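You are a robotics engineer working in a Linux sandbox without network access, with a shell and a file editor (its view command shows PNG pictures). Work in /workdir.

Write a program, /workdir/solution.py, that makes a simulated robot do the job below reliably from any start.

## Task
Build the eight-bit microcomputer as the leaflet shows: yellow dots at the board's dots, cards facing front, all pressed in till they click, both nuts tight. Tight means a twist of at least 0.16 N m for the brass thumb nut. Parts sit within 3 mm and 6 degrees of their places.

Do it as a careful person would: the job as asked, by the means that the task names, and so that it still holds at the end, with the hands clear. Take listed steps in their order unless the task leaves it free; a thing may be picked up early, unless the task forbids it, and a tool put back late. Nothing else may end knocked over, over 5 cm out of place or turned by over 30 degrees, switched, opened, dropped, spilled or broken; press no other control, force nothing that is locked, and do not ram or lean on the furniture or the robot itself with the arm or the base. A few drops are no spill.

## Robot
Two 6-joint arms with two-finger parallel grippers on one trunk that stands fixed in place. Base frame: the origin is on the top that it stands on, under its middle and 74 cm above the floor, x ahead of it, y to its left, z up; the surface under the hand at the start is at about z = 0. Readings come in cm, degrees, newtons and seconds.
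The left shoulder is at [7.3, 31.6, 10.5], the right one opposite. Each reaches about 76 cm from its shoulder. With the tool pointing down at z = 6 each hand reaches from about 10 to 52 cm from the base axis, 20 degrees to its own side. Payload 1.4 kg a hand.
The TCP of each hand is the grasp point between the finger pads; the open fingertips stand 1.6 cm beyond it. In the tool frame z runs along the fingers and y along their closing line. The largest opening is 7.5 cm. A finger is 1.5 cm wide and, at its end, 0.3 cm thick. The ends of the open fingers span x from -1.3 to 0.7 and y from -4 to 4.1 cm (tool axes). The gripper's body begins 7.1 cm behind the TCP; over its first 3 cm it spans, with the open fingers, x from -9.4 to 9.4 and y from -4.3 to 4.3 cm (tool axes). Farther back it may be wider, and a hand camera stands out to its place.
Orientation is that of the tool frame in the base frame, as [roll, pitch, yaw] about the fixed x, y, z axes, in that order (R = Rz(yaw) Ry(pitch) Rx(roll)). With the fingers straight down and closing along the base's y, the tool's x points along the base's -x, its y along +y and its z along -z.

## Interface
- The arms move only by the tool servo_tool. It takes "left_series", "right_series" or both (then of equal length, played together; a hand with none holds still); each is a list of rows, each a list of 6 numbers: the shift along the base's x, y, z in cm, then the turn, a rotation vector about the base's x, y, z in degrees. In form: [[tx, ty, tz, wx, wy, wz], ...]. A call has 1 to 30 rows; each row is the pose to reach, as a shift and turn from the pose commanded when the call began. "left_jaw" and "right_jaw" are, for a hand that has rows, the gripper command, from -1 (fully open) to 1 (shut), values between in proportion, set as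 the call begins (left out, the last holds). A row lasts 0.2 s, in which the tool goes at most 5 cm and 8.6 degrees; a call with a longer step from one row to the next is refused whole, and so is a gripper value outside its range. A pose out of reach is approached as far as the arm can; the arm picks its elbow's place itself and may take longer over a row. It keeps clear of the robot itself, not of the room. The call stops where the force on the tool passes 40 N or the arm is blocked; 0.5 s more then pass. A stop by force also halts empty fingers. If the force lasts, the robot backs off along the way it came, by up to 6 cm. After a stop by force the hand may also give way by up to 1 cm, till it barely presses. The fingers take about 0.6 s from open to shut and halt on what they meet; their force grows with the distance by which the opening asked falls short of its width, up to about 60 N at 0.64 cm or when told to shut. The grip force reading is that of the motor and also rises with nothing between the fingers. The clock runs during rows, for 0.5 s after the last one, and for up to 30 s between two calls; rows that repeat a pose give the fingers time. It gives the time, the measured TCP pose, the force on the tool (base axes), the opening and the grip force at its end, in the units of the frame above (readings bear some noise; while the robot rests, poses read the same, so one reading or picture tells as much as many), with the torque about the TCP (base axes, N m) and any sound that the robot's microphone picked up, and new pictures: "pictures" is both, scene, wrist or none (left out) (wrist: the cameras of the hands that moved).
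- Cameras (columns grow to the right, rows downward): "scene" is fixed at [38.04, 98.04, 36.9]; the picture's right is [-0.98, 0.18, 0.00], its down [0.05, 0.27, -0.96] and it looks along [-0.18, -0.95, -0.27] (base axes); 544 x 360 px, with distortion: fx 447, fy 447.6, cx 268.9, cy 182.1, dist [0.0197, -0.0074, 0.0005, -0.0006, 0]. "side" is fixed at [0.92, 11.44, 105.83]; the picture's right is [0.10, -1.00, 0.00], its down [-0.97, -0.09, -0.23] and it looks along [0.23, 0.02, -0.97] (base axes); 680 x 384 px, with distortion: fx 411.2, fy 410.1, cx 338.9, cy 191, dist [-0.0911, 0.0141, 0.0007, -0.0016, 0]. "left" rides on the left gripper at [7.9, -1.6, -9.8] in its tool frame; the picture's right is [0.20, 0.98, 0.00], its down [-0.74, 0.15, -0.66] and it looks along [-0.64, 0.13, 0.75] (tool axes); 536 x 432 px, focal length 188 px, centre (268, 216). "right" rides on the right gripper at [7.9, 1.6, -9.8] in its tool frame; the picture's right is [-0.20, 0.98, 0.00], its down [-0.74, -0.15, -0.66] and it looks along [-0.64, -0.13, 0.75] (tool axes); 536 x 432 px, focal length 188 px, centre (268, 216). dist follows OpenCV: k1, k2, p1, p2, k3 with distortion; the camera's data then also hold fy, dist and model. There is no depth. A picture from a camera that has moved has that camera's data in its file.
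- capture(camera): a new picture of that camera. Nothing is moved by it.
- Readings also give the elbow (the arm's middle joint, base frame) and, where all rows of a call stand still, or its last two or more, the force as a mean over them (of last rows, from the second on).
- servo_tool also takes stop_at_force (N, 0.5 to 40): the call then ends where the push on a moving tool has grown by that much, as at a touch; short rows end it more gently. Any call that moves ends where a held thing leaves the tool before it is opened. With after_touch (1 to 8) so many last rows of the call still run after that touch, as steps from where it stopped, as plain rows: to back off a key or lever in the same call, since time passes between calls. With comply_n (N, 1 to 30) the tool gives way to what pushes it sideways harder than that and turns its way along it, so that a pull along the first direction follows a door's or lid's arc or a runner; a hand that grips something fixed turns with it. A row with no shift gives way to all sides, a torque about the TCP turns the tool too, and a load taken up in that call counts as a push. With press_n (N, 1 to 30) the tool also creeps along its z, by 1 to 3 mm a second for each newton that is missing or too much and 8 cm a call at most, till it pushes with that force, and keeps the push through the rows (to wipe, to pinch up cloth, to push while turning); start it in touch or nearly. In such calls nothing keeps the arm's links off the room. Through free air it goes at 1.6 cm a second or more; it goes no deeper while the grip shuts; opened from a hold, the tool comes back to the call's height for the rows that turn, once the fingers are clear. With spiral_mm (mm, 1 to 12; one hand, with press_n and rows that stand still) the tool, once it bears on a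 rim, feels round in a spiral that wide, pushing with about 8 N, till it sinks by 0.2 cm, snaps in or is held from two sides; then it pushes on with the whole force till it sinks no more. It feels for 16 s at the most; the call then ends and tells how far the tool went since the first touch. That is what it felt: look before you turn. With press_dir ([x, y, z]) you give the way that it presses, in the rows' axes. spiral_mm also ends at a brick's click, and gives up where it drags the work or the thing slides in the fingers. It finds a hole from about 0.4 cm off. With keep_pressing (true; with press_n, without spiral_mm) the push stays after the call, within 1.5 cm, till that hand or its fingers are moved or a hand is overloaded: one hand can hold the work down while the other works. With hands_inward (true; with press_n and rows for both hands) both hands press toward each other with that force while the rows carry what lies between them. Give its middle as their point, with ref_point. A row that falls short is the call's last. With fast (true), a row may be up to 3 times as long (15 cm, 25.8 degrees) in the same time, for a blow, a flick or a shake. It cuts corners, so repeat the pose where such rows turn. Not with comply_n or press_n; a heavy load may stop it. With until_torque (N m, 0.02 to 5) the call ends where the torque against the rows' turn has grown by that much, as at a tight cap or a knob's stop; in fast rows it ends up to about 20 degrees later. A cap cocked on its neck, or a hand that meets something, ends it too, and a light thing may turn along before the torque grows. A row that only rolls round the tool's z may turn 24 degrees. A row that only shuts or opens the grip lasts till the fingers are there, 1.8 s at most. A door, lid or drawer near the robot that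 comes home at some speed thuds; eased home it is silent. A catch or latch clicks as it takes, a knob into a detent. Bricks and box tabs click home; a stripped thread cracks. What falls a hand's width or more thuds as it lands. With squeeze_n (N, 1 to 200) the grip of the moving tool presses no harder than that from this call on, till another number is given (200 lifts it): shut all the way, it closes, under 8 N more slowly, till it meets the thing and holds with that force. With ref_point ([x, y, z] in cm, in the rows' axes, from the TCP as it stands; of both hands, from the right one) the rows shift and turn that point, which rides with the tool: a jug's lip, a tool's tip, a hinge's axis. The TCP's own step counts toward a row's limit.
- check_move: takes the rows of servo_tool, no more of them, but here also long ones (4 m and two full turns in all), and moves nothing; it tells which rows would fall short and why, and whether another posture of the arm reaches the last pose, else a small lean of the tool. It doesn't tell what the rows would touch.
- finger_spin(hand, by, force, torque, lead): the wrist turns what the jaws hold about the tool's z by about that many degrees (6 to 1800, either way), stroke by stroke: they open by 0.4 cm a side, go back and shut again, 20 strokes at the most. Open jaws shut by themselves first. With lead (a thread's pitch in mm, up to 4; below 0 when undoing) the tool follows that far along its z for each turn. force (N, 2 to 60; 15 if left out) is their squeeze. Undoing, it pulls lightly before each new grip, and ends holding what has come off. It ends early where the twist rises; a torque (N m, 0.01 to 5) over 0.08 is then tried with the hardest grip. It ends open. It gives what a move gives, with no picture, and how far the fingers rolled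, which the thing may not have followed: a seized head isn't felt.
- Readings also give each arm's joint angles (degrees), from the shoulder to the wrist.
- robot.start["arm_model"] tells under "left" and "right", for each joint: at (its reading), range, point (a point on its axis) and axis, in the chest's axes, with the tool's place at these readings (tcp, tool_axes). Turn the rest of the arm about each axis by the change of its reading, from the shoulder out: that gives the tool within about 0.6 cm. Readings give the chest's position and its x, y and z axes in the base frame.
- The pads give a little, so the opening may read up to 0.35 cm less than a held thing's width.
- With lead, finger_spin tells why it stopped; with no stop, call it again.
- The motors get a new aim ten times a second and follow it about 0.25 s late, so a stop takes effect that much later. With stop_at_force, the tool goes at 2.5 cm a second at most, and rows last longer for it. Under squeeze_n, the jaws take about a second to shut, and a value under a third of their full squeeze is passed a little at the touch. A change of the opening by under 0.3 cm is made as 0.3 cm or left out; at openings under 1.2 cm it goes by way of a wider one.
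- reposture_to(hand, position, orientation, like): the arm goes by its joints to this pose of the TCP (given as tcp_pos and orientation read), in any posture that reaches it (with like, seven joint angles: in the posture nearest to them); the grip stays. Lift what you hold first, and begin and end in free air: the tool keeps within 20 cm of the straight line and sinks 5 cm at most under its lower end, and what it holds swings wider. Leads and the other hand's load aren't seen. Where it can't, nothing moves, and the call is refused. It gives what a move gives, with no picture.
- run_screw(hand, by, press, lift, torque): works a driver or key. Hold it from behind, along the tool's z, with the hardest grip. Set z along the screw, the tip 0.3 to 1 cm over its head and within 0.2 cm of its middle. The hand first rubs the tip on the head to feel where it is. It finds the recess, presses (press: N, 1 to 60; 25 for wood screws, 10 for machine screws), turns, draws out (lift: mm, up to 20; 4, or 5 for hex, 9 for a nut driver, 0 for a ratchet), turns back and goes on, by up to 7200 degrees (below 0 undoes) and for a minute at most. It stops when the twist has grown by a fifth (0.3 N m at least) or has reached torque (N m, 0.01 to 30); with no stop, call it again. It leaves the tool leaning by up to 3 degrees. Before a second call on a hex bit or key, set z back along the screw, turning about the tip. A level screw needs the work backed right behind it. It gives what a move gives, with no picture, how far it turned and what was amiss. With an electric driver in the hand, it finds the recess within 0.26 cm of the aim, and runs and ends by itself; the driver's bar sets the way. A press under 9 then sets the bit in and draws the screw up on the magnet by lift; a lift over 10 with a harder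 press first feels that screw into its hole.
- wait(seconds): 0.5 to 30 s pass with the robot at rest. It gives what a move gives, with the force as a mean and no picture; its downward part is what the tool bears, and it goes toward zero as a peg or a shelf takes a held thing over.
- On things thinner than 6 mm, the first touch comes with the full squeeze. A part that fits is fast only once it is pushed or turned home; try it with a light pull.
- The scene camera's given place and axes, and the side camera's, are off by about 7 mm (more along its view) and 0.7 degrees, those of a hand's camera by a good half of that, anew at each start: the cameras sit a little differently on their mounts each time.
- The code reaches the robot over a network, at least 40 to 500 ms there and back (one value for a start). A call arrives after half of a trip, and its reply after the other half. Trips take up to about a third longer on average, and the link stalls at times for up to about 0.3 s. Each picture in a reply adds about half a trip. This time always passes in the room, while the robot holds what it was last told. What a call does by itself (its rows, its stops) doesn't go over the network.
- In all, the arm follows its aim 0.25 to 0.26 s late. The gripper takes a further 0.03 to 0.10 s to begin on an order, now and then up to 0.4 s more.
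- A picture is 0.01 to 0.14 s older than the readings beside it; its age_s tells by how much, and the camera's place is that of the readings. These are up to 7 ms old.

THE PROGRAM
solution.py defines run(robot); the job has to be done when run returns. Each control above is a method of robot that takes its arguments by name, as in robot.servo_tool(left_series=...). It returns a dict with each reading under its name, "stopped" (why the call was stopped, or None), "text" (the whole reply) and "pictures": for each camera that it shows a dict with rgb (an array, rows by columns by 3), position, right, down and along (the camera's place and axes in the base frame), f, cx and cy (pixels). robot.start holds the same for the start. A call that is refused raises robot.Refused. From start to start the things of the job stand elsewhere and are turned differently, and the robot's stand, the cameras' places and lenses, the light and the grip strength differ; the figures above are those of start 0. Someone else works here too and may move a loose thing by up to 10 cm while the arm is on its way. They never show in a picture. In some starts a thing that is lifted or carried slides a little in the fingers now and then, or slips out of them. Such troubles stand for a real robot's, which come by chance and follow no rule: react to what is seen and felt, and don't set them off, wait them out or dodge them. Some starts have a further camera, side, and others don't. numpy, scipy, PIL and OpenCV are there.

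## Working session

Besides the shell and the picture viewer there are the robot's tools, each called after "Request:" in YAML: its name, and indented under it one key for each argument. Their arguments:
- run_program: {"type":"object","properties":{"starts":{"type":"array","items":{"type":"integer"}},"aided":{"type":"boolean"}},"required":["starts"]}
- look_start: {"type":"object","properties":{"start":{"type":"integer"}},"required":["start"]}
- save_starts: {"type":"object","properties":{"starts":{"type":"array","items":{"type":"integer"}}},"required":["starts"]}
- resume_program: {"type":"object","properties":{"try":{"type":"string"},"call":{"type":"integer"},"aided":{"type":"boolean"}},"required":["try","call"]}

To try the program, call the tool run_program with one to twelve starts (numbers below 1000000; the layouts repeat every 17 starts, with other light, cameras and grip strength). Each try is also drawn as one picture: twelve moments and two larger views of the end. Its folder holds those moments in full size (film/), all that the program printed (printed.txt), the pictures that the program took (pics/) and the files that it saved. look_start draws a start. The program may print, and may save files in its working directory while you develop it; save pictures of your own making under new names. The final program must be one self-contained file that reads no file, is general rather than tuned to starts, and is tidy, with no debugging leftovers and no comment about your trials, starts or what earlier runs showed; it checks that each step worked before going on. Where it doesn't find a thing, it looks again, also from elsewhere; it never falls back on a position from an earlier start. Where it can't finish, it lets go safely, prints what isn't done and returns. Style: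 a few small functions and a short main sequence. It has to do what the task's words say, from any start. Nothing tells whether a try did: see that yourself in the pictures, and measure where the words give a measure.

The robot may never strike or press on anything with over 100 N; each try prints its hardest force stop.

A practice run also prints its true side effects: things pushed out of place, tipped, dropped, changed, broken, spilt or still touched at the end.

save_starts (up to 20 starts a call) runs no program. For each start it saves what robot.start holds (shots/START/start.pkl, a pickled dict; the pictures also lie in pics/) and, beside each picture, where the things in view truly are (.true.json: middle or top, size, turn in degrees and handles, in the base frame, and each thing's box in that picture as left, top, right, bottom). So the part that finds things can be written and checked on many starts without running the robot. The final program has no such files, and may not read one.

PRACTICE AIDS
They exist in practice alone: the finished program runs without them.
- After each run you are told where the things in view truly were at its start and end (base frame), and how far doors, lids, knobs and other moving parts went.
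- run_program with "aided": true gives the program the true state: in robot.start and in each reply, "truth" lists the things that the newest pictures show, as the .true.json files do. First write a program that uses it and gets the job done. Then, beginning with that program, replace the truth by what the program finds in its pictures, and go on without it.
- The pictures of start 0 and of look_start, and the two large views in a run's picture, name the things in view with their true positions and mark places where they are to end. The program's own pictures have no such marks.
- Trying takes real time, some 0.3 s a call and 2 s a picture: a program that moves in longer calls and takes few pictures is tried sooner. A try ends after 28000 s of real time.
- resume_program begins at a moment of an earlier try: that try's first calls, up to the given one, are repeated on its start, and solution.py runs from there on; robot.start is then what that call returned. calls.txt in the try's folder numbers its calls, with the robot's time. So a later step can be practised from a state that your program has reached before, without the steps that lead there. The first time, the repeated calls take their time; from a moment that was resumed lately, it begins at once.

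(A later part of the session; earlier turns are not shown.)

```bash
cd /workdir; cat src/d_arm.py src/e_bench.py
```

```text
# ---------------------------------------------------------------- the arms

SHOULDERS = {"left": np.array([6, 30, 10.5]), "right": np.array([6, -30, 10.5])}
MOUNTS = {"left": pose([7.9, -1.6, -9.8], [-34.37, -27.97, 74.67]),
          "right": pose([7.9, 1.6, -9.8], [-29.58, -36.22, 96.78])}
LINKS = np.array([[2, 0, 0], [0, 0, 26.4], [-6, 0, 24.5], [0, 0, 7.4], [0, 0, 0], [4.4, 16.63, 0]])
AXES, FLANGE = np.eye(3)[[2, 1, 1, 1, 0, 1]], pose(turn=[-90, 0, 0])
LOWEST, HIGHEST = np.array([-140, -88, 22, -88, 15, -118]), np.array([140, 118, 175, 88, 165, 118])
# How far a joint trails its command by friction, either way, and by weight; its stiffness in N cm a degree.
FRICTION, DROOP = np.array([0.48, 1.35, 0.85, 0.7, 0.65, 0.8]), np.array([0, 0, -0.5, -0.15, 0, 0])
STIFFNESS = np.radians([8000, 8000, 8000, 1000, 1000, 1000])


def chain(side, q):
    """The frames of the six joints and of the tool."""
    frames = [pose(SHOULDERS[side])]
    for axis, link, angle in zip(AXES, LINKS, q):
        frames.append(frames[-1] @ pose(turn=axis * angle) @ pose(link))
    return frames[:6] + [frames[6] @ FLANGE]


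def joints_for(side, T):
    """The joint angles for tool poses."""
    wrist = T[..., :3, :] @ [-4.4, 0, -16.63, 1] - SHOULDERS[side]
    swing = np.arctan2(wrist[..., 1], wrist[..., 0])
    back = Rotation.from_rotvec(-swing.reshape(-1, 1) * AXES[0]).as_matrix().reshape(*swing.shape, 3, 3)
    M = back @ T[..., :3, :3] @ FLANGE[:3, :3].T
    pitch = np.arctan2(-M[..., 0, 1], -M[..., 2, 1]) + np.pi
    r, z = norm(wrist[..., :2], axis=-1) - 2 - 7.4 * np.sin(pitch), wrist[..., 2] - 7.4 * np.cos(pitch)
    upper, fore = 26.4, np.hypot(6, 24.5)
    bend = np.arccos(np.clip((r * r + z * z - upper ** 2 - fore ** 2) / (2 * upper * fore), -1, 1))
    shoulder = np.arctan2(r, z) - np.arctan2(fore * np.sin(bend), upper + fore * np.cos(bend))
    elbow = bend + np.arctan2(6, 24.5)
    return np.degrees(np.stack([swing, shoulder, elbow, pitch - shoulder - elbow, np.arccos(np.clip(M[..., 1, 1], -1, 1)),
                                np.arctan2(M[..., 1, 0], -M[..., 1, 2])], -1))


def room(q):
    """How far joint angles stay inside their limits."""
    return (np.minimum(q - LOWEST, HIGHEST - q) / [1, 1, 2, 1, 1, 1]).min(-1)


def levers(side, q, point):
    """Each joint's torque for a downward unit force at a point of the tool."""
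    *joints, tool = chain(side, q)
    return np.array([-np.cross(T[:3, :3] @ axis, apply(tool, point) - T[:3, 3])[2] for T, axis in zip(joints, AXES)])


def fingers(gap, bulk=0.0):
    def ring(s, x0, x1, y0, y1, z):
        return np.array([[x, s * (gap / 2 + y), z] for x, y in ((x0, y0), (x1, y0), (x1, y1), (x0, y1))])[::s]
    return [(ring(s, -4.5, 0.61 + bulk / 5, 0.18, 1.31 + bulk, -3), ring(s, -0.56, 0.71, -0.02, 0.2, 1.48), FINGER)
            for s in (1, -1)]


def finger_points(gap):
    rings = np.array([low + (high - low) * k for low, high, _ in fingers(gap) for k in (-0.5, 0, 0.35, 0.7, 1)])
    return np.vstack([*rings, *(rings + np.roll(rings, 1, 1)) / 2])


class Arm:
    """One arm with its camera. Its pose is what the readings tell, set right by the errors learnt so far."""

    def __init__(self, robot, side, errors):
        self.robot, self.side, self.mount = robot, side, MOUNTS[side]
        self.errors, self.bias = errors, np.zeros(6)
        self.held, self.work, self.gain = None, None, np.float32(1)
        self.note(robot.start)
        self.aim = self.read

    def note(self, reply):
        T = pose(reply[self.side + "_tcp_pos"])
        T[:3, :3] = Rotation.from_euler("xyz", reply[self.side + "_orientation"], degrees=True).as_matrix()
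        self.read, self.gap = joints_for(self.side, T), reply[self.side + "_finger_gap"]
        self.force, self.twist = reply[self.side + "_ft_force"][2], reply[self.side + "_wrist_torque"][2]
        self.listen(reply)

    def listen(self, reply):
        """A click tells that the part at work has gone home, a pop that it has come out again."""
        heard = reply["text"].partition("heard:")[2]
        if self.work and self.work.clicks and re.search("snap|click|pop", heard):
            self.work.fast = "pop" not in heard

    def skew(self, q, errors):
        """True joint angles less their readings: offsets, and sag under the hand's weight."""
        return errors[:6] + np.r_[0, errors[6:], 0] * levers(self.side, q, [-4.4, 0, -13]) / 30

    @property
    def pose(self):
        return self.tool_at(self.read)

    @property
    def camera(self):
        return self.pose @ self.mount

    def tool_at(self, q):
        return chain(self.side, q + self.skew(q, self.errors))[-1]

    def solve(self, T):
        """The joint readings at which the tool truly has this pose."""
        q = joints_for(self.side, T)
        return q - self.skew(q - self.skew(q, self.errors), self.errors)

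    def strain(self, T, lift):
        """What it costs to work at these tool poses and lift from them; endless where it can't be done."""
        spare = np.minimum(*(room(joints_for(self.side, up(z) @ T) - self.errors[:6]) for z in (0, lift)))
        return np.where(spare > 3, np.maximum(10 - spare, 0) ** 2 * 0.6, np.inf)

    def series(self, aims):
        """The rows that take the command on through these joint readings."""
        now, *poses = (chain(self.side, q)[-1] for q in [self.aim, *aims])
        rows = [np.zeros(6)]
        for T in poses:
            turn = split(T @ inv(now))[3:]
            turn = min((turn, turn - 360 * unit(turn)), key=lambda way: norm(way - rows[-1][3:]))
            rows.append(np.r_[T[:3, 3] - now[:3, 3], turn])
        return {self.side + "_series": np.array(rows[1:]).tolist()}

    def hindrance(self, T):
        """What it costs that the robot's body or a joint's end is near at a tool pose; endless where it is in the way."""
        shifts = [(0, 0, -0.6)] + [(x, y, z) for z in (-1.3, 2) for x, y in ((1, 0), (0, 1), (-1, 0), (0, -1))]
        near = [self.solve(pose(shift) @ T) + DROOP for shift in shifts]
        aims = [*np.linspace(self.aim, self.solve(up(4) @ T), 7)[1:], *near]
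        text = self.robot.check_move(**self.series(np.clip(aims, LOWEST + 1, HIGHEST - 1)))["text"]
        short = [int(row) for rows in re.findall(r"short: row ([\d, ]+)", text) for row in rows.split(",")]
        return np.inf if 7 in short else 9 * (sum(row > 5 for row in short) + np.sum(room(np.array(near)) < 2))

    def play(self, aims, **options):
        """Commands these joint readings, one to a row."""
        aims, text = np.clip(aims, LOWEST + 0.3, HIGHEST - 0.3), ""
        for batch in np.split(aims, range(24, len(aims), 24)):
            reply = self.robot.servo_tool(**self.series(batch), **options)
            self.aim, text = batch[-1], text + reply["text"]
            self.note(reply)
            if reply["stopped"]:
                self.aim = self.read
                if "until_torque" in options and "torque" in reply["stopped"]:
                    return
                raise (Slip if "left the tool" in reply["stopped"] else Setback)("the %s arm was %s" % (self.side, reply["stopped"]))
            if self.held and self.gap < self.held.width - 0.4:
                raise Slip("the %s slipped out" % self.held.name)
        if "out of reach" in text:
            raise OutOfReach("the %s arm fell short" % self.side)

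    def resync(self):
        """Makes the commanded pose known again; for free air only."""
        T = chain(self.side, self.read)[-1]
        angles = Rotation.from_matrix(T[:3, :3]).as_euler("xyz", degrees=True)
        with suppress(self.robot.Refused):
            reply = self.robot.reposture_to(hand=self.side, position=T[:3, 3].tolist(), orientation=angles.tolist())
            self.aim, self.bias = self.read, np.zeros(6)
            self.note(reply)

    def between(self, a, b, pace):
        A, B = chain(self.side, a)[-1], chain(self.side, b)[-1]
        count = int(max(norm(B[:3, 3] - A[:3, 3]) * 1.2 / pace, np.abs(b - a).max() / pace / 1.5,
                        norm(split(B @ inv(A))[3:]) / pace / 1.5)) + 1
        return list(np.linspace(a, b, count + 1)[1:])

    def follow(self, path, pace=3, press=0, **options):
        """Moves through joint readings, with the command ahead of each joint by its friction; it may press down meanwhile."""
        last, lead, aims = self.read, self.aim - self.read - DROOP, [self.aim]
        for goal in path:
            for q in self.between(last, goal, pace):
                lead = np.clip(lead + 10 * (q - last), -FRICTION, FRICTION)
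                aims += self.between(aims[-1], q + DROOP + lead + press * levers(self.side, q, FINGERTIP) / STIFFNESS, 3.6)
                last = q
        self.play(aims[1:] + aims[-1:], **options)

    def travel(self, path):
        """Follows a path through free air, where falling a little short does no harm."""
        try:
            self.follow(path)
        except OutOfReach:
            self.resync()

    def go(self, T, pace=1.5, **options):
        """Moves the tool along a straight line."""
        start = self.pose
        step = split(inv(start) @ T)
        count = int(max(norm(step[:3]), norm(step[3:]) / 3) / pace) + 1
        self.follow([self.solve(start @ pose(step[:3] * k / count, step[3:] * k / count))
                     for k in range(1, count + 1)], pace, **options)

    def downward(self, T):
        return self.solve(up(-0.5) @ T) - self.solve(up(0.5) @ T)

    def settle(self, T, point, within):
        """Brings a point of the tool exactly to its place at T, by short run-ups from above."""
        goal, down = self.solve(T), self.downward(T)
        way = np.where(down < 0, -1, 1)
        for attempt in range(10):
            miss = apply(self.pose, point) - apply(T, point)
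            if attempt and norm(miss * [1, 1, 0.4]) < within * (1 + attempt / 10) and norm(split(inv(T) @ self.pose)[3:]) < 1:
                break
            if attempt:
                self.bias = self.bias + np.clip((goal - self.read) / min(attempt, 2), -1.5, 1.5)
            if np.abs(self.bias).max() > 3:
                self.bias = np.zeros(6)
                raise Setback("something is in the %s arm's way" % self.side)
            end = goal + DROOP + way * FRICTION + self.bias
            back = end - way * (2 * FRICTION + 0.7) - 0.3 * down
            self.play(self.between(self.aim, back, 2) + list(np.linspace(back, end, 5)) + [end])

    def lower(self, depth):
        """Goes on straight down from a settled pose; what it meets is pressed only lightly."""
        end = self.aim + self.solve(up(-depth) @ self.pose) - self.read
        self.play(list(np.linspace(self.aim, end, int(depth / 0.25) + 2)[1:]) + [end])

    def push(self, force, point=FINGERTIP):
        """Presses straight down on what the tool touches, with nothing to the sides; 0 lets the arm go slack."""
        torque = force * levers(self.side, self.read, point)
        end = self.read + DROOP + torque / STIFFNESS + (force > 0) * np.clip(self.downward(self.pose) * 5, -1, 1) * FRICTION
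        self.play(self.between(self.aim, end, 0.7) + [end])

    def jaws(self, gap, squeeze=200):
        self.play([self.aim] * (7 if gap == 0 else 4), squeeze_n=squeeze, **{self.side + "_jaw": 1 - min(gap, 7.5) / 3.75})

    def snap(self):
        reply = self.robot.capture(camera=self.side)
        self.image = reply["pictures"][self.side]["rgb"] * self.gain
        self.listen(reply)

    def hidden(self, solids=()):
        """The pixels that the hand, and these solids in its frame, cover."""
        mask = np.zeros((432, 536), np.uint8)
        mask[FREE_ROWS:] = 1
        for low, high, _ in moved(fingers(self.gap, 0.5) + list(solids), inv(self.mount)):
            cv2.fillConvexPoly(mask, cv2.convexHull(pixels(np.vstack([low, high])).round().astype(np.int32)), 1)
        return cv2.dilate(mask, np.ones((5, 5), np.uint8))

    def calibrate(self, views):
        """Learns the camera's colour cast from the blue table, and its seat from where it shows the fingers."""
        colours = np.array([view.image[:FREE_ROWS:3, ::3] for view in views]).reshape(-1, 3)
        blueness = (colours[:, 2] + 20) / (colours[:, 0] + 20)
        self.gain = np.float32(TABLE / np.median(colours[blueness > np.percentile(blueness, 75)], 0))
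        image = np.mean([view.image for view in views], 0) * self.gain
        model, nothing = Model(fingers(self.gap), 0.15), np.zeros(image.shape[:2], np.uint8)
        fits = [track(image, nothing, model, inv(self.mount) @ flat(x, y), (0.3, 0.3, 0.3, 0.05, 0.05, 0.05), WIDE)
                for x, y in grid(steps(0.6, 0.6), steps(0.6, 0.6))]
        self.mount = inv(max(fits, key=lambda fit: fit[1])[0])
        for view in views:
            view.image, view.mount = view.image * self.gain, self.mount

    def lowest(self):
        """The height of the fingertips' lowest corner."""
        return apply(self.pose, grid([-0.56, 0.71], [-self.gap / 2, self.gap / 2], FINGERTIP[2:]))[:, 2].min()


# ---------------------------------------------------------------- the bench: where things are, and ways between them

HAND = np.vstack([grid(np.linspace(-9.4, 9.4, 9), np.linspace(-4.3, 4.3, 5), [-7.1, -10]),
                  grid([-9.4, -4.4, 1], [-6, 6], [-11, -15]), grid([10.5], [-3, 3], [-9, -12])])
BODY = np.array([[[-9.4, -4.3, -15]], [[9.4, 4.3, -7.1]]])
PARKED = {"left": np.array([45, -3, 93, 80, 90, 0.0]), "right": np.array([-45, -3, 93, 80, 90, 0.0])}
# The least quality of a stand's fit, the least worth of a part's, and the quality that is good enough to learn from.
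SEEN, FAINT, CLEAR = {"board": 0.22, "tray": 0.17, "rack": 0.15}, {"chip": 0.11, "card": 0.13, "nut": 0.11, "bar": 0.12}, 0.28
Fit = namedtuple("Fit", "worth quality pose")


def best(fits):
    return max(fits, key=lambda fit: fit.worth, default=Fit(0, 0, None))


class Bench:
    """The arms and the things of the job."""

    def __init__(self, robot):
        # A Kalman filter's state: ten errors of each arm, then x, y and yaw of each stand.
        self.state = np.zeros(29)
        self.spread = np.diag(np.array(([2.5] * 6 + [1, 1, 3, 3]) * 2 + [30] * 9) ** 2.0)
        self.arms = [Arm(robot, side, self.state[10 * k:10 * k + 10]) for k, side in enumerate(SHOULDERS)]
        self.board, self.tray, self.parts = make_board(), make_tray(), make_parts()
        self.rack = Rack([part for part in self.parts if part.kind == "card"])
        self.stands = [self.board, self.tray, self.rack]

    def learn(self, arm, stand, seen):
        """Refines an arm's errors from a stand, which lies flat on the table, as its camera saw it."""
        a, s = 10 * (arm.side == "right") + np.arange(10), 20 + 3 * self.stands.index(stand) + np.arange(3)

        def miss(state):
            tool = chain(arm.side, arm.read + arm.skew(arm.read, state[a]))[-1]
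            return split(inv(tool) @ flat(*state[s]) @ inv(arm.mount @ seen))

        T = arm.camera @ seen
        self.spread[s, s] += [0.003, 0.003, 0.02]
        for _ in range(2):
            J = np.zeros((6, 29))
            for k in np.r_[a, s]:
                J[:, k] = (miss(self.state + 0.01 * np.eye(29)[k]) - miss(self.state)) / 0.01
            total = J @ self.spread @ J.T + np.diag([0.2, 0.2, 0.2, 0.6, 0.6, 0.6]) ** 2
            error = miss(self.state)
            if error @ inv(total) @ error < 40 and self.spread[s[0], s[0]] < 100:
                break
            self.state[s], self.spread[s], self.spread[:, s] = [*T[:2, 3], yaw_of(T)], 0, 0
            self.spread[s, s] = 99
        else:
            return
        gain = self.spread @ J.T @ inv(total)
        self.state -= gain @ error
        self.spread -= gain @ J @ self.spread

    def known(self):
        return [thing for thing in self.stands + self.parts if thing.local is not None]

    def distance(self, points, skip=()):
        """How far points are from the robot's post and shoulders and from all known things but these."""
        shoulders = [np.maximum(norm(points[:, :2] - at[:2], axis=1) - 4.5, points[:, 2] - 15) for at in SHOULDERS.values()]
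        things = [thing.distance(points) for thing in self.known() if thing not in skip]
        return np.min([norm(points[:, :2], axis=1) - 2] + shoulders + things, 0)

    def scene(self, thing, T):
        """The model of a thing at T with the parts on it, among the other things."""
        own, others = list(thing.solids), []
        for other in self.known():
            if other.host is thing:
                own += moved(other.solids, other.local)
            elif other is not thing and norm(other.pose[:3, 3] - T[:3, 3]) < 22:
                others += moved(other.solids, inv(T) @ other.pose)
        return Model(own, thing.step, others)

    def sight(self, arm, thing, places, slack, tries=1, ground=TABLE, reaches=WIDE, pivot=np.eye(4)):
        """Fits of a thing to the arm's picture, from those of the places where its colours agree best."""
        hidden = arm.hidden(moved(arm.held.solids, arm.held.local) if arm.held not in (None, thing) else [])
        poses, fits = inv(arm.camera) @ places, []
        ends = np.hstack([places[:, :2] @ [*corner, 1] for corner in (thing.lows.min(0), thing.highs.max(0))])
        scores = thing.likeness(arm.image, hidden, poses, ground)
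        if thing is self.tray:
            scores *= np.mean([part.likeness(arm.image, hidden, poses @ part.local, None, 0.4)
                               for part in self.parts if part.host is thing] or [1], 0)
        for k in promising(scores, ends, tries, 5 * thing.step):
            T, quality = track(arm.image, hidden, self.scene(thing, places[k]), poses[k], slack, reaches, pivot)
            fits.append(Fit(thing.likeness(arm.image, hidden, T[None], ground)[0] * quality ** 0.5, quality, arm.camera @ T))
        return fits

    def see_stand(self, arm, stand, reach=0):
        """Fits a stand to the arm's picture. With reach, it may be that far off, and the arm's errors are learnt."""
        slack, pivot = np.array([0.4, 0.4, 0.3, 0.7, 0.7, 1]) * (4 if reach else 1), inv(stand.pose) @ pose(arm.pose[:3, 3])
        fits = [fit._replace(worth=1.15 * fit.worth) for fit in self.sight(arm, stand, stand.pose[None], slack, pivot=pivot)]
        for far, tries in ((reach, 3), (0, 1), (1.2, 6), (2.5 * reach, 8)) if reach else ():
            places = around(stand.pose, far, 0.6, steps(1.5 * far, 4))
            fits += self.sight(arm, stand, places, slack, tries, reaches=WIDEST, pivot=pivot)
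            fits = [fit for fit in fits if fit.quality > SEEN[stand.name] + 0.08 * (norm((fit.pose - stand.pose)[:3, 3]) > 2)]
            if best(fits).quality > CLEAR:
                break
        fit = best(fits)
        if fit.quality < SEEN[stand.name]:
            return False
        seen = inv(arm.camera) @ fit.pose
        if reach and fit.quality > CLEAR:
            self.learn(arm, stand, seen)
        stand.put(arm.camera @ seen)
        return True

    def see_part(self, arm, part, reach=0, rise=0.003):
        """Fits a part at rest to the arm's picture. It may be off by reach, and by rise in its height."""
        slack, ground = part.slack(rise), {None: TABLE, self.tray: BEIGE}.get(part.host)
        turns = [0] if part.kind == "nut" else steps(5 + 5 * reach, 2 if part.kind == "bar" else 5)
        if reach and part.kind == "chip":
            turns = np.r_[turns, turns + 180]
        reaches = WIDE if reach and part.kind == "bar" else NARROW
        fits = self.sight(arm, part, part.pose[None], slack, 1, ground, reaches)
        fits += self.sight(arm, part, around(part.pose, reach or 0.45, 0.15, turns), slack, 3, ground, reaches)
        if part.kind in ("chip", "nut"):
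            marked = cv2.dilate(yellow(arm.image), np.ones((9, 9), np.uint8))
            fits = [fit for fit in fits if norm(split(inv(part.pose) @ fit.pose) / [1, 1, 1, 9, 9, 9]) < 1.2
                    or sample(marked, pixels(apply(inv(arm.camera) @ fit.pose, [[part.mark]])))]
        fit = best(fit for fit in fits if fit.quality > 0.13)
        if fit.worth > FAINT[part.kind]:
            part.put(fit.pose, part.host)
        return fit.worth > FAINT[part.kind]

    def see_held(self, arm):
        """Fits the held part where it may have slid between the pads. A card, seen edge-on, tells nothing."""
        part, slack = arm.held, (0.3, 0.02, 0.003, 0.03, 0.03, 0.3)
        if part.kind != "card":
            pads = part.pads()
            slides = part.pose @ pads @ flat(steps(1, 0.1), 0) @ inv(pads)
            stays, moves = (best(self.sight(arm, part, places, slack, 2, None, NARROW, pads)) for places in (part.pose[None], slides))
            fit = moves if moves.worth > 1.15 * stays.worth else stays
            if fit.quality > 0.15:
                part.put(fit.pose, arm)

    def clearance(self, arm, q, gap, skip=()):
        """How far the hand, and what it holds, would stay from everything else at these joint readings."""
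        tool = arm.tool_at(q)
        load = [apply(arm.held.local, arm.held.model.points[::5])] if arm.held else []
        points = apply(tool, np.vstack([HAND, finger_points(gap), *load]))
        before_leaflet = (52 + 0.5 * points[:, 2] - points[:, 0])[points[:, 2] > 3]
        peaks = [outside(apply(inv(tool) @ thing.pose, thing.peaks), *BODY).min() for thing in self.known() if thing is not arm.held]
        return min(points[:, 2].min(), points[:len(HAND), 2].min() - 3, before_leaflet.min(),
                   self.distance(points, [arm.held, *skip]).min(), *peaks)

    def rise(self, arm, q, level):
        """A way straight up till the lowest point is at that level, leaning the hand where the wrist ends."""
        tool = arm.tool_at(q)
        foot = (tool @ arm.held.local)[:3, 3] if arm.held else apply(tool, FINGERTIP)
        axis, path, lean = apply(flat(0, 0, q[0]), [0, 1, 0]), [q], 0
        for height in np.linspace(0, level - foot[2], int(max(level - foot[2], 0) / 1.5) + 2)[1:] * (level > foot[2]):
            for lean in sorted(np.arange(-60, 61, 2), key=lambda a: abs(a - lean)):
                q = arm.solve(up(height) @ pose(foot, axis * lean) @ pose(-foot) @ tool)
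                if room(q) > 1.5:
                    path.append(q)
                    break
        return path

    def make_way(self, arm=None):
        """Parks every arm but this one."""
        for other in self.arms:
            if other is not arm and np.abs(other.read - PARKED[other.side]).max() > 8:
                other.travel(self.way(other, PARKED[other.side]))

    def travel(self, arm, goal):
        self.make_way(arm)
        arm.travel(self.way(arm, goal))

    def way(self, arm, goal):
        """The lowest way to joint readings that is clear."""
        ways = []
        enough = min(1.5, *(self.clearance(arm, q, arm.gap) - 0.3 for q in (arm.read, goal)))
        for level in (0, 4, 6.5, 9.5, 12, 15, 19):
            out, home = self.rise(arm, arm.read, level), self.rise(arm, goal, level)[::-1]
            path = out[1:] + arm.between(out[-1], home[0], 2) + home[1:]
            ways.append((min(self.clearance(arm, q, arm.gap) for q in path), path))
            if ways[-1][0] >= enough:
                break
        clear, path = max(ways, key=lambda way: way[0])
        if clear < min(enough, 0.3):
            raise Setback("no clear way for the %s arm" % arm.side)
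        return path
```

```bash
cd /workdir; cat src/f_survey.py
```

```text
# ---------------------------------------------------------------- finding things

PLAIN = {"board": 0.22, "tray": 0.34, "rack": 0.17, "bar": 0.29}
ROUGH = (2, 2, 1.5, 3, 3, 5)
OVER_TRAY = [(0, -6, 0), (0, 6, 0), (-4, 10, 0), (4, -10, 0), (4, 10, 0), (-4, -10, 0), (0, 0, 0)]


def look_from(bench, arm, T):
    """Takes a picture with the tool at T; the result is the arm as it stood then."""
    bench.travel(arm, np.clip(arm.solve(T), LOWEST + 2, HIGHEST - 2))
    arm.snap()
    return copy(arm)


def look_around(bench, arm):
    return [look_from(bench, arm, flat(*SHOULDERS[arm.side][:2], swing * np.sign(SHOULDERS[arm.side][1])) @ pose([21, 0, 17], [0, 170, 0]))
            for swing in (-75, -40, -5, 30)]


def look_toward(bench, point, height=17, aside=0):
    """Takes a picture with the nearer arm that has a point in the middle of its free rows."""
    arm = min(bench.arms, key=lambda arm: norm(point[:2] - SHOULDERS[arm.side][:2]))
    x, y = point[:2] - SHOULDERS[arm.side][:2]
    stances = grid(np.arange(19, 39, 1.5), [height, height - 4], range(165, 201, 5))
    tools = flat(*SHOULDERS[arm.side][:2], np.degrees(np.arctan2(y, x)) + aside) @ [
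        pose([radius, 0, z], [0, pitch, 0]) for radius, z, pitch in stances]
    rows = pixels(inv(tools @ arm.mount)[:, :3] @ [*point, 1])[:, 1]
    costs = np.abs(rows - 125) + 5 * (height - stances[:, 1]) + 0.5 * np.abs(stances[:, 2] - 170) + 0.2 * arm.strain(tools, 0)
    for T in tools[np.argsort(costs)]:
        if bench.clearance(arm, arm.solve(T), arm.gap) > 1.5:
            return look_from(bench, arm, T)
    raise Setback("the %s arm finds no place to look from" % arm.side)


def in_view(view, places, within=44):
    seen = apply(inv(view.camera), places[:, :3, 3])
    return (np.abs(pixels(seen) - [268, 130]) < [268, 145]).all(1) & (norm(seen, axis=1) < within) & (seen[:, 2] > 5)


def guesses(bench, thing, views):
    """Where the views suggest that a stand or the bar lies, the likeliest place first."""
    spots = grid(np.arange(5, 56, 1.2), np.arange(-50, 66, 1.2), [0.3])
    spots = spots[bench.distance(spots, [thing] + [part for part in bench.parts if part.host is thing]) > 0]
    places = flat(spots[:, :1], spots[:, 1:2], np.arange(0, 360 if thing is bench.board else 180, 7.5)).reshape(-1, 4, 4)
    scores = np.zeros(len(places))
    for view in views:
        seen = np.flatnonzero(in_view(view, places))
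        alike = thing.likeness(view.image, view.hidden(), inv(view.camera) @ places[seen], TABLE, 0.6)
        if thing not in bench.stands:
            alike = by_edges(bench, view, thing, places[seen], alike)
        scores[seen] = np.maximum(scores[seen], alike)
    return places[promising(scores, places[:, :2, 3], 3, 9)]


def by_edges(bench, view, thing, places, alike):
    """Colour alone does not tell the bar from other pale strips, so the best places are rated by their edges too."""
    scores = np.zeros(len(places))
    for k in promising(alike, places[:, :2, 3], 20, 2.5):
        scores[k] = best(bench.sight(view, thing, places[k:k + 1], (2, 2, 0.5, 1, 1, 5))).worth
    return scores


def sort_cards(view, rack, inertia=0):
    """Tells by their colours in which slots the cards stand; with inertia, only a plain view moves them."""
    cards = [card for card in rack.cards if card.host in (None, rack)]
    scores = np.log(rack.tabs(view.image, view.hidden(), inv(view.camera) @ rack.pose[None])[..., 0])
    if inertia:
        scores += inertia * (np.abs(rack.slots[:, 1, 3] - [[card.local[1, 3]] for card in cards]) < 1)
    for card, slot in zip(cards, linear_sum_assignment(-scores)[1]):
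        card.host, card.local = rack, rack.slots[slot]


def line_up(bench, view, guess):
    """The rack's best fit about a guess that may be out by a slot; the cards are sorted to suit it."""
    rack, fits = bench.rack, []
    for T in guess @ flat(0, [0, -4.2, 4.2]):
        for _ in range(2):
            rack.put(T)
            sort_cards(view, rack)
            fits += bench.sight(view, rack, around(T, 1.2, 0.6, steps(4, 4)), ROUGH, reaches=WIDEST)
            T = fits[-1].pose
    rack.put(best(fits).pose)
    sort_cards(view, rack)
    return best(fits)


def facing(view, card):
    """Evidence that a card's chips are on the side where they are thought to be; below 0 if they are on the other."""
    T = inv(view.camera) @ card.pose
    eye = unit(inv(T)[:3, 3] - [0, 0, 4])
    uv = pixels(apply(T, grid([-2.9, 2.9], [0.2 * np.sign(eye[1])], [3.8, 5.6])))[None]
    if not 0.35 < abs(eye[1]) < 0.8 or card.colour[0] < 100 or sample(view.hidden(), uv).any() or (uv < 0).any():
        return 0
    chips, bare = tones(sample(view.image, uv))[0].reshape(2, 2, 3).transpose(1, 0, 2)
    return -eye[1] * (norm(bare - chips, axis=1).mean() - 0.35)


def confirm(bench, thing, guess):
    """Looks closely at a guess, again where that puts the thing elsewhere; true if it is plainly there."""
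    for _ in range(3):
        view = look_toward(bench, guess[:3, 3])
        places = around(guess, 9, 0.75, steps(174 if thing is bench.board else 90, 6))
        unread = thing is bench.rack and thing.home is None
        if unread:
            thing.put(places[thing.likeness(view.image, view.hidden(), inv(view.camera) @ places).argmax()])
            sort_cards(view, thing)
        fit = best(bench.sight(view, thing, places, ROUGH, 5, reaches=WIDEST))
        if unread:
            fit = line_up(bench, view, flat(*fit.pose[:2, 3], yaw_of(fit.pose)))
        if fit.worth < PLAIN[thing.name] / 2:
            break
        near = norm(fit.pose[:2, 3] - guess[:2, 3]) < 4
        guess = flat(*fit.pose[:2, 3], yaw_of(fit.pose))
        if near and (fit.worth > PLAIN[thing.name] or thing is bench.board and fit.quality > CLEAR):
            thing.put(fit.pose if thing in bench.stands else guess)
            if thing in bench.stands:
                bench.see_stand(view, thing, 1)
            return view


def find(bench, thing, views=()):
    """Finds a stand or the bar: where it last was, else by these views, else by new ones along the table."""
    if thing.local is None or not confirm(bench, thing, thing.pose):
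        for x in (None, 15, 29, 43):
            if x:
                views = [look_toward(bench, np.array([x, y, 0])) for y in range(48, -49, -16)]
            if any(confirm(bench, thing, guess) for guess in guesses(bench, thing, views)):
                return
        raise Setback("the %s is not to be seen" % thing.name)


def read_rack(bench, views):
    """Finds out which way the cards face and where each of them stands."""
    rack, evidence = bench.rack, 0
    for aside in (0, 20, -20, 35, -35):
        views = [view for view in views if in_view(view, rack.pose[None])[0]] + [look_toward(bench, rack.pose[:3, 3], 15, aside)]
        if not aside:
            line_up(bench, views[-1], rack.pose)
        for view in views:
            if bench.see_stand(view, rack, 3):
                evidence += sum(facing(view, card) for card in rack.cards)
        if abs(evidence) > 0.4:
            break
        views = []
    if evidence < 0:
        rack.put(rack.pose @ flat(0, 0, 180))
        for card in rack.cards:
            card.local = pose(-2 * card.local[:3, 3] * [1, 1, 0]) @ card.local


def yellow_patches(view):
    """The rays to a picture's yellow patches, among which are the chips' dots and the nuts."""
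    _, _, sizes, centres = cv2.connectedComponentsWithStats(yellow(view.image) & (1 - view.hidden()))
    uv = centres[1:][sizes[1:, cv2.CC_STAT_AREA] > 3]
    return np.c_[(uv - CENTRE) / FOCAL, np.ones(len(uv))]


def beneath(bench, view, ray, height):
    """What bears a thing whose top, at that height, lies on a ray; and the frame on it under that point."""
    for host, level in ((bench.tray, TRAY_FLOOR), (bench.board, SOCKET_TOP - 0.2), (None, 0)):
        frame = host.pose if host else pose()
        camera = inv(frame) @ view.camera
        eye, way = camera[:3, 3], camera[:3, :3] @ ray
        point = eye + way * (level + height - eye[2]) / min(way[2], -0.01)
        if host is None or (np.abs(point) < host.highs[0])[:2].all():
            return host, frame @ flat(*point[:2], 0, level)


def candidates(bench, view, parts, middle):
    """For each yellow patch about the middle that no known thing explains: its host, and each part's best fit there."""
    known = [part for part in bench.parts if part.local is not None and part not in parts]
    for ray in yellow_patches(view):
        host, T = beneath(bench, view, ray, 1)
        if norm(T[:2, 3] - middle[:2]) < 13 and all(other.distance(apply(T, [[0, 0, 1]]))[0] > 0.7 for other in known):
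            fits = []
            for part in parts:
                foot = beneath(bench, view, ray, part.mark[2])[1]
                turned = around(foot, 0.8, 0.2, np.arange(0, 1 if part.kind == "nut" else 360, 9))
                places = np.vstack([turned @ flat(*-top.mean(0)[:2]) for _, top, _ in part.solids[1:]])
                fits.append(best(bench.sight(view, part, places, part.slack(0.003 if host is bench.tray else 0.3),
                                             12 if part.width < 2.1 else 3, host.colour if host else TABLE, NARROW)))
            yield host, T, fits


def find_loose(bench, parts, points):
    """Looks at these points till each of the chips and nuts is plainly seen at a patch of its own."""
    spots, worths, places = [], np.zeros((len(parts), 200)), {}
    for count, point in enumerate(points):
        view = look_toward(bench, point, 12)
        for stand in (bench.board, bench.tray):
            if stand.distance([point])[0] < 8:
                bench.see_stand(view, stand, 3)
        for host, T, fits in candidates(bench, view, parts, point):
            spots.append(T[:2, 3])
            column = np.argmax(norm(spots - T[:2, 3], axis=1) < 2.5)
            for row, fit in enumerate(fits):
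                if fit.worth > worths[row, column]:
                    worths[row, column], places[row, column] = fit.worth, (host, inv(host.pose) @ fit.pose if host else fit.pose)
        chosen = list(zip(*linear_sum_assignment(-worths)))
        if min(worths[key] for key in chosen) > (0.27 - 0.02 * count if count < len(points) - 1 else 0.13):
            for part, key in zip(parts, chosen):
                part.host, part.local = places[key]
            return
    raise Setback("the %s is not to be seen" % parts[min(chosen, key=lambda key: worths[key])[0]].name)


def survey(bench):
    views = []
    for arm in bench.arms:
        arm.resync()
        arm.travel(bench.rise(arm, arm.read, 15.5))
    for arm in bench.arms:
        own = look_around(bench, arm)
        arm.calibrate(own)
        views += own
    for thing in bench.stands + [part for part in bench.parts if part.kind == "bar"]:
        find(bench, thing, views)
    for view in views:
        for stand in bench.stands:
            if in_view(view, stand.pose[None], 38)[0]:
                bench.see_stand(view, stand, 3)
    read_rack(bench, views)
    bench.rack.home = bench.rack.pose
    find_loose(bench, [part for part in bench.parts if part.kind in ("chip", "nut")], apply(bench.tray.pose, OVER_TRAY))
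```

```bash
cd /workdir; cat src/g_skills.py
```

```text
# ---------------------------------------------------------------- picking and placing

TILTS = [tilt for tilt in range(-45, 46, 5) if tilt]


def hindrance(bench, arm, part, T):
    """What it costs to have the open hand round a part at the tool pose T; endless if something is in its way."""
    mates = [card for card in bench.rack.cards if card.host is part.host is bench.rack]
    if bench.clearance(arm, arm.solve(up(0.3) @ T), part.width + 1.2, [part, *mates]) < 0.1:
        return np.inf
    bench.make_way(arm)
    return arm.hindrance(T)


def free_spots(bench, part):
    """Poses on the table, between the arms, where a part may be set down."""
    spots = flat(*grid(np.arange(17, 45, 3), np.arange(-18, 28, 3), range(0, 360, 30)).T)
    outline = part.model.points[::9] * [1, 1, 0] + [0, 0, 0.5]
    return [T for T in spots if norm(T[:2, 3] - SHOULDERS["left"][:2]) > 16 and bench.distance(apply(T, outline), [part]).min() > 2.5]


def swivels(bench, card):
    """Poses to which a card may be turned together with its rack, which must stay near its own place."""
    rack, poses = bench.rack, []
    for T in around(card.pose, 0, 1, steps(21, 7)):
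        after = T @ inv(card.local)
        change = split(inv(rack.home) @ after)
        if norm(change[:2]) < 3.5 and abs(change[5]) < 23 and bench.distance(apply(after, rack.model.points), [rack, *rack.cards]).min() > 0.5:
            poses.append(T)
    return poses


def patch(T):
    return tuple(T[:2, 3] // 6)


def plan(bench, part):
    """The arm and grasp for a part, and where it goes: None for its seat, or a spot to take it anew."""
    spots = swivels(bench, part) if part.host is bench.rack else [] if part.kind == "card" else free_spots(bench, part)
    places = np.array([part.pose, *(bench.board.pose @ part.seat @ flat(0, 0, part.turns)), *spots, part.pose])
    seats, between = slice(1, 1 + len(part.turns)), slice(1 + len(part.turns), None)
    detour = (60 if part.kind == "card" else 25) + 0.1 * norm(places[between, :2, 3] - part.pose[:2, 3], axis=1)
    detour += [15 * part.failed[patch(T)] for T in places[between]]
    keys = list(product(bench.arms, part.yaws, (1.5, 5, -4) if part.kind == "bar" else (0,), TILTS))
    holds = [(arm, hold(part.height, yaw, tilt, back)) for arm, yaw, back, tilt in keys]
    effort = np.array([abs(tilt) * (0.5 + abs(tilt) / 40) + 10 * (abs(back) > 2) + 6 * part.failed[arm, yaw, back, tilt]
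                       for arm, yaw, back, tilt in keys])
    costs, checked = np.array([arm.strain(places @ grasp, max(2.5, part.depth + 1.5)) for arm, grasp in holds]), set()
    while True:
        take, give = effort + costs[:, 0], costs[:, seats].min(1)
        there, onward = take[:, None] + costs[:, between], (effort + give)[:, None] + costs[:, between]
        via = there.min(0) + onward.min(0) + detour
        first = last = np.argmin(take + give)
        if (take + give)[first] <= via.min():
            stop = []
        else:
            stop = [between.start + via.argmin()]
            first, last = there[:, via.argmin()].argmin(), onward[:, via.argmin()].argmin()
        legs = [(first, 0), (last, 1 + costs[last, seats].argmin())] + [(k, place) for k in (first, last) for place in stop]
        if max(costs[leg] for leg in legs) == np.inf:
            raise Setback("no arm can bring the %s to its place" % part.name)
        if checked.issuperset(legs):
            part.chosen = keys[max(first - 1, 0):first + 2] + [patch(places[place]) for place in stop]
            return *holds[first], places[stop[0]] if stop else None
        k, place = next(leg for leg in legs if leg not in checked)
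        checked.add((k, place))
        costs[k, place] += hindrance(bench, holds[k][0], part, places[place] @ holds[k][1])


def easiest(bench, arm, part, T, lift):
    """Of the ways in which the held part may lie at T, the one that suits the arm best; a nut needs room to turn on."""
    spins = flat(0, 0, part.turns)
    tools = T @ spins @ inv(part.local)
    strains = arm.strain(tools, lift)
    cramped = [bench.clearance(arm, arm.solve(up(lift) @ tool), arm.gap) < 0.3 for tool in tools]
    onward = np.cumprod([np.roll(strains, k) < np.inf for k in range(9 if part.kind == "nut" else 1)], 0).sum(0)
    return spins[np.argmin(strains + 0.05 * np.abs(joints_for(arm.side, tools)[:, 5]) + 99 * np.array(cramped) - 3 * onward)]


def hover(bench, arm, T, height):
    foot = (T @ arm.held.local)[2, 3] if arm.held else apply(T, FINGERTIP)[2]
    bench.travel(arm, bench.rise(arm, arm.solve(T), foot + height)[-1])


def correct_height(arm, part, rise):
    """Puts a part higher or lower, on the line along which the arm's camera saw it."""
    way = part.pose[:3, 3] - arm.camera[:3, 3]
    part.put(pose(way * rise / way[2]) @ part.pose, part.host)


def look_at(bench, arm, part, reach=0, afresh=True):
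    """Takes a picture and fits a part at rest, after its stand. A card is where its stand puts it."""
    arm.snap()
    seen = afresh and part.host and bench.see_stand(arm, part.host, reach)
    if part.kind != "card":
        doubt = 0.5 if part.kind == "bar" and afresh else 0.3 if part.host is bench.board else 0.003
        seen = bench.see_part(arm, part, reach * (0.4 if seen else 0.8), doubt)
    elif seen and reach and part.host is bench.rack:
        sort_cards(arm, bench.rack, 0.3)
    if not seen:
        raise Setback("the %s is not where it should be" % part.name)


def opening(bench, part, T):
    """The gap that leaves the fingers, at the tool pose T, as much room from a part as from what is beside it."""
    for spare in np.arange(2.4, 5.7, 0.2):
        if bench.distance(apply(up(-0.2) @ T, finger_points(part.width + spare)), [part]).min() < 0.1:
            break
    return part.width + spare / 2


def approach(bench, arm, part, grasp):
    """Brings the open fingers over a part; false if it lies so differently that the grasp may no longer suit."""
    hover(bench, arm, part.pose @ grasp, 4)
    arm.jaws(opening(bench, part, part.pose @ grasp))
    before = part.pose
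    look_at(bench, arm, part, 3)
    change = split(inv(before) @ part.pose)
    return norm(change[:3]) < 2.5 and norm(change[3:]) < 15


def feel_ground(arm, part):
    """Touches the ground on both sides of a part, which tells its height better than a picture."""
    arm.lower(part.top + 1)
    error = arm.lowest() - part.pose[2, 3]
    if abs(error) > (1.2 if part.host is None else 0.8):
        raise Setback("the fingers don't meet the ground beside the %s" % part.name)
    correct_height(arm, part, error)


def grip(bench, arm, part, grasp):
    """Steers the open fingers round a part and shuts them."""
    def offset():
        return split(inv(part.pose @ grasp @ pose(FINGERTIP)) @ arm.pose @ pose(FINGERTIP))

    over, grounded = part.top - part.height + 0.3, part.host is None or part.host is bench.tray and part.height < 0.9
    arm.go(up(over + 0.9) @ part.pose @ grasp)
    look_at(bench, arm, part)
    arm.settle(up(over) @ part.pose @ grasp, FINGERTIP, 0.2)
    if grounded:
        feel_ground(arm, part)
    for _ in range(3):
        arm.settle(part.pose @ grasp, FINGERTIP, 0.08)
        look_at(bench, arm, part, afresh=not grounded)
        if norm(offset()[:3]) < 0.15:
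            break
    arm.push(0)
    arm.jaws(0, 30 if part.kind == "chip" else 60)
    if abs(arm.gap - part.width) > 0.3:
        raise Setback("the fingers missed the %s" % part.name)
    off = offset() * [1, 0, 1, 0, 1, 0]
    part.put(arm.pose @ inv(grasp @ pose(FINGERTIP) @ pose(off[:3], off[3:]) @ pose(-FINGERTIP)), arm)
    arm.held = part


def let_go(bench, arm, host):
    part = arm.held
    arm.push(0)
    arm.held = None
    part.put(part.pose, host)
    arm.jaws(opening(bench, part, arm.pose))
    arm.go(up(part.top - part.height + 1.1) @ arm.pose, 1)


def set_down(bench, arm, host, spot):
    """Sets the held part down at a pose on a stand, or on the table; a card is felt into its groove."""
    part, height = arm.held, max(0.6, arm.held.depth + 0.3)
    spot = spot @ easiest(bench, arm, part, host.pose @ spot if host else spot, 2.5)

    def place():
        return host.pose @ spot if host else spot

    hover(bench, arm, place() @ inv(part.local), 2.5)
    for aside in sorted(steps(0.3, 0.075), key=abs):
        if host:
            arm.snap()
            bench.see_stand(arm, host, 0 if aside else 3)
        arm.settle(place() @ pose([0, aside, height]) @ inv(part.local), part.local[:3, 3], 0.1)
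        arm.lower(height + 0.8)
        if part.kind != "card" or (part.pose - place())[2, 3] < 0.4:
            break
        arm.go(up(0.8) @ arm.pose, 1)
    let_go(bench, arm, host)
    part.local = spot if part.kind == "card" else flat(*part.local[:2, 3], yaw_of(part.local), spot[2, 3])


def swivel(bench, arm, slot, spot):
    """Turns the rack a little by the card that the hand grips in it."""
    card = arm.held
    arm.go(spot @ inv(card.local), 0.5)
    bench.rack.put(card.pose @ inv(slot))
    let_go(bench, arm, bench.rack)
    card.local = slot


def pick_up(bench, arm, part):
    """Lifts a gripped part; one that can't be drawn from its seat is fast."""
    host, place = part.source
    try:
        arm.go(up(1.5) @ arm.pose, 1)
    except Slip:
        part.fast |= host is bench.board and norm((place - part.seat)[:2, 3]) < 0.4
        raise


def fetch(bench, part):
    """Gets a part into a hand that can fit it, by way of a better place if need be."""
    for count in range(6):
        arm, grasp, spot = plan(bench, part)
        if not approach(bench, arm, part, grasp) or not count and arm.hindrance(part.pose @ grasp):
            continue
        part.source = part.host, part.local
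        grip(bench, arm, part, grasp)
        if part.fast:
            return let_go(bench, arm, bench.board)
        if spot is not None and part.source[0] is bench.rack:
            swivel(bench, arm, part.source[1], pose(part.pose[:3, 3] - spot[:3, 3]) @ spot)
            continue
        pick_up(bench, arm, part)
        if spot is None:
            return
        set_down(bench, arm, None, spot)
    raise Setback("the %s can't be handed over" % part.name)
```

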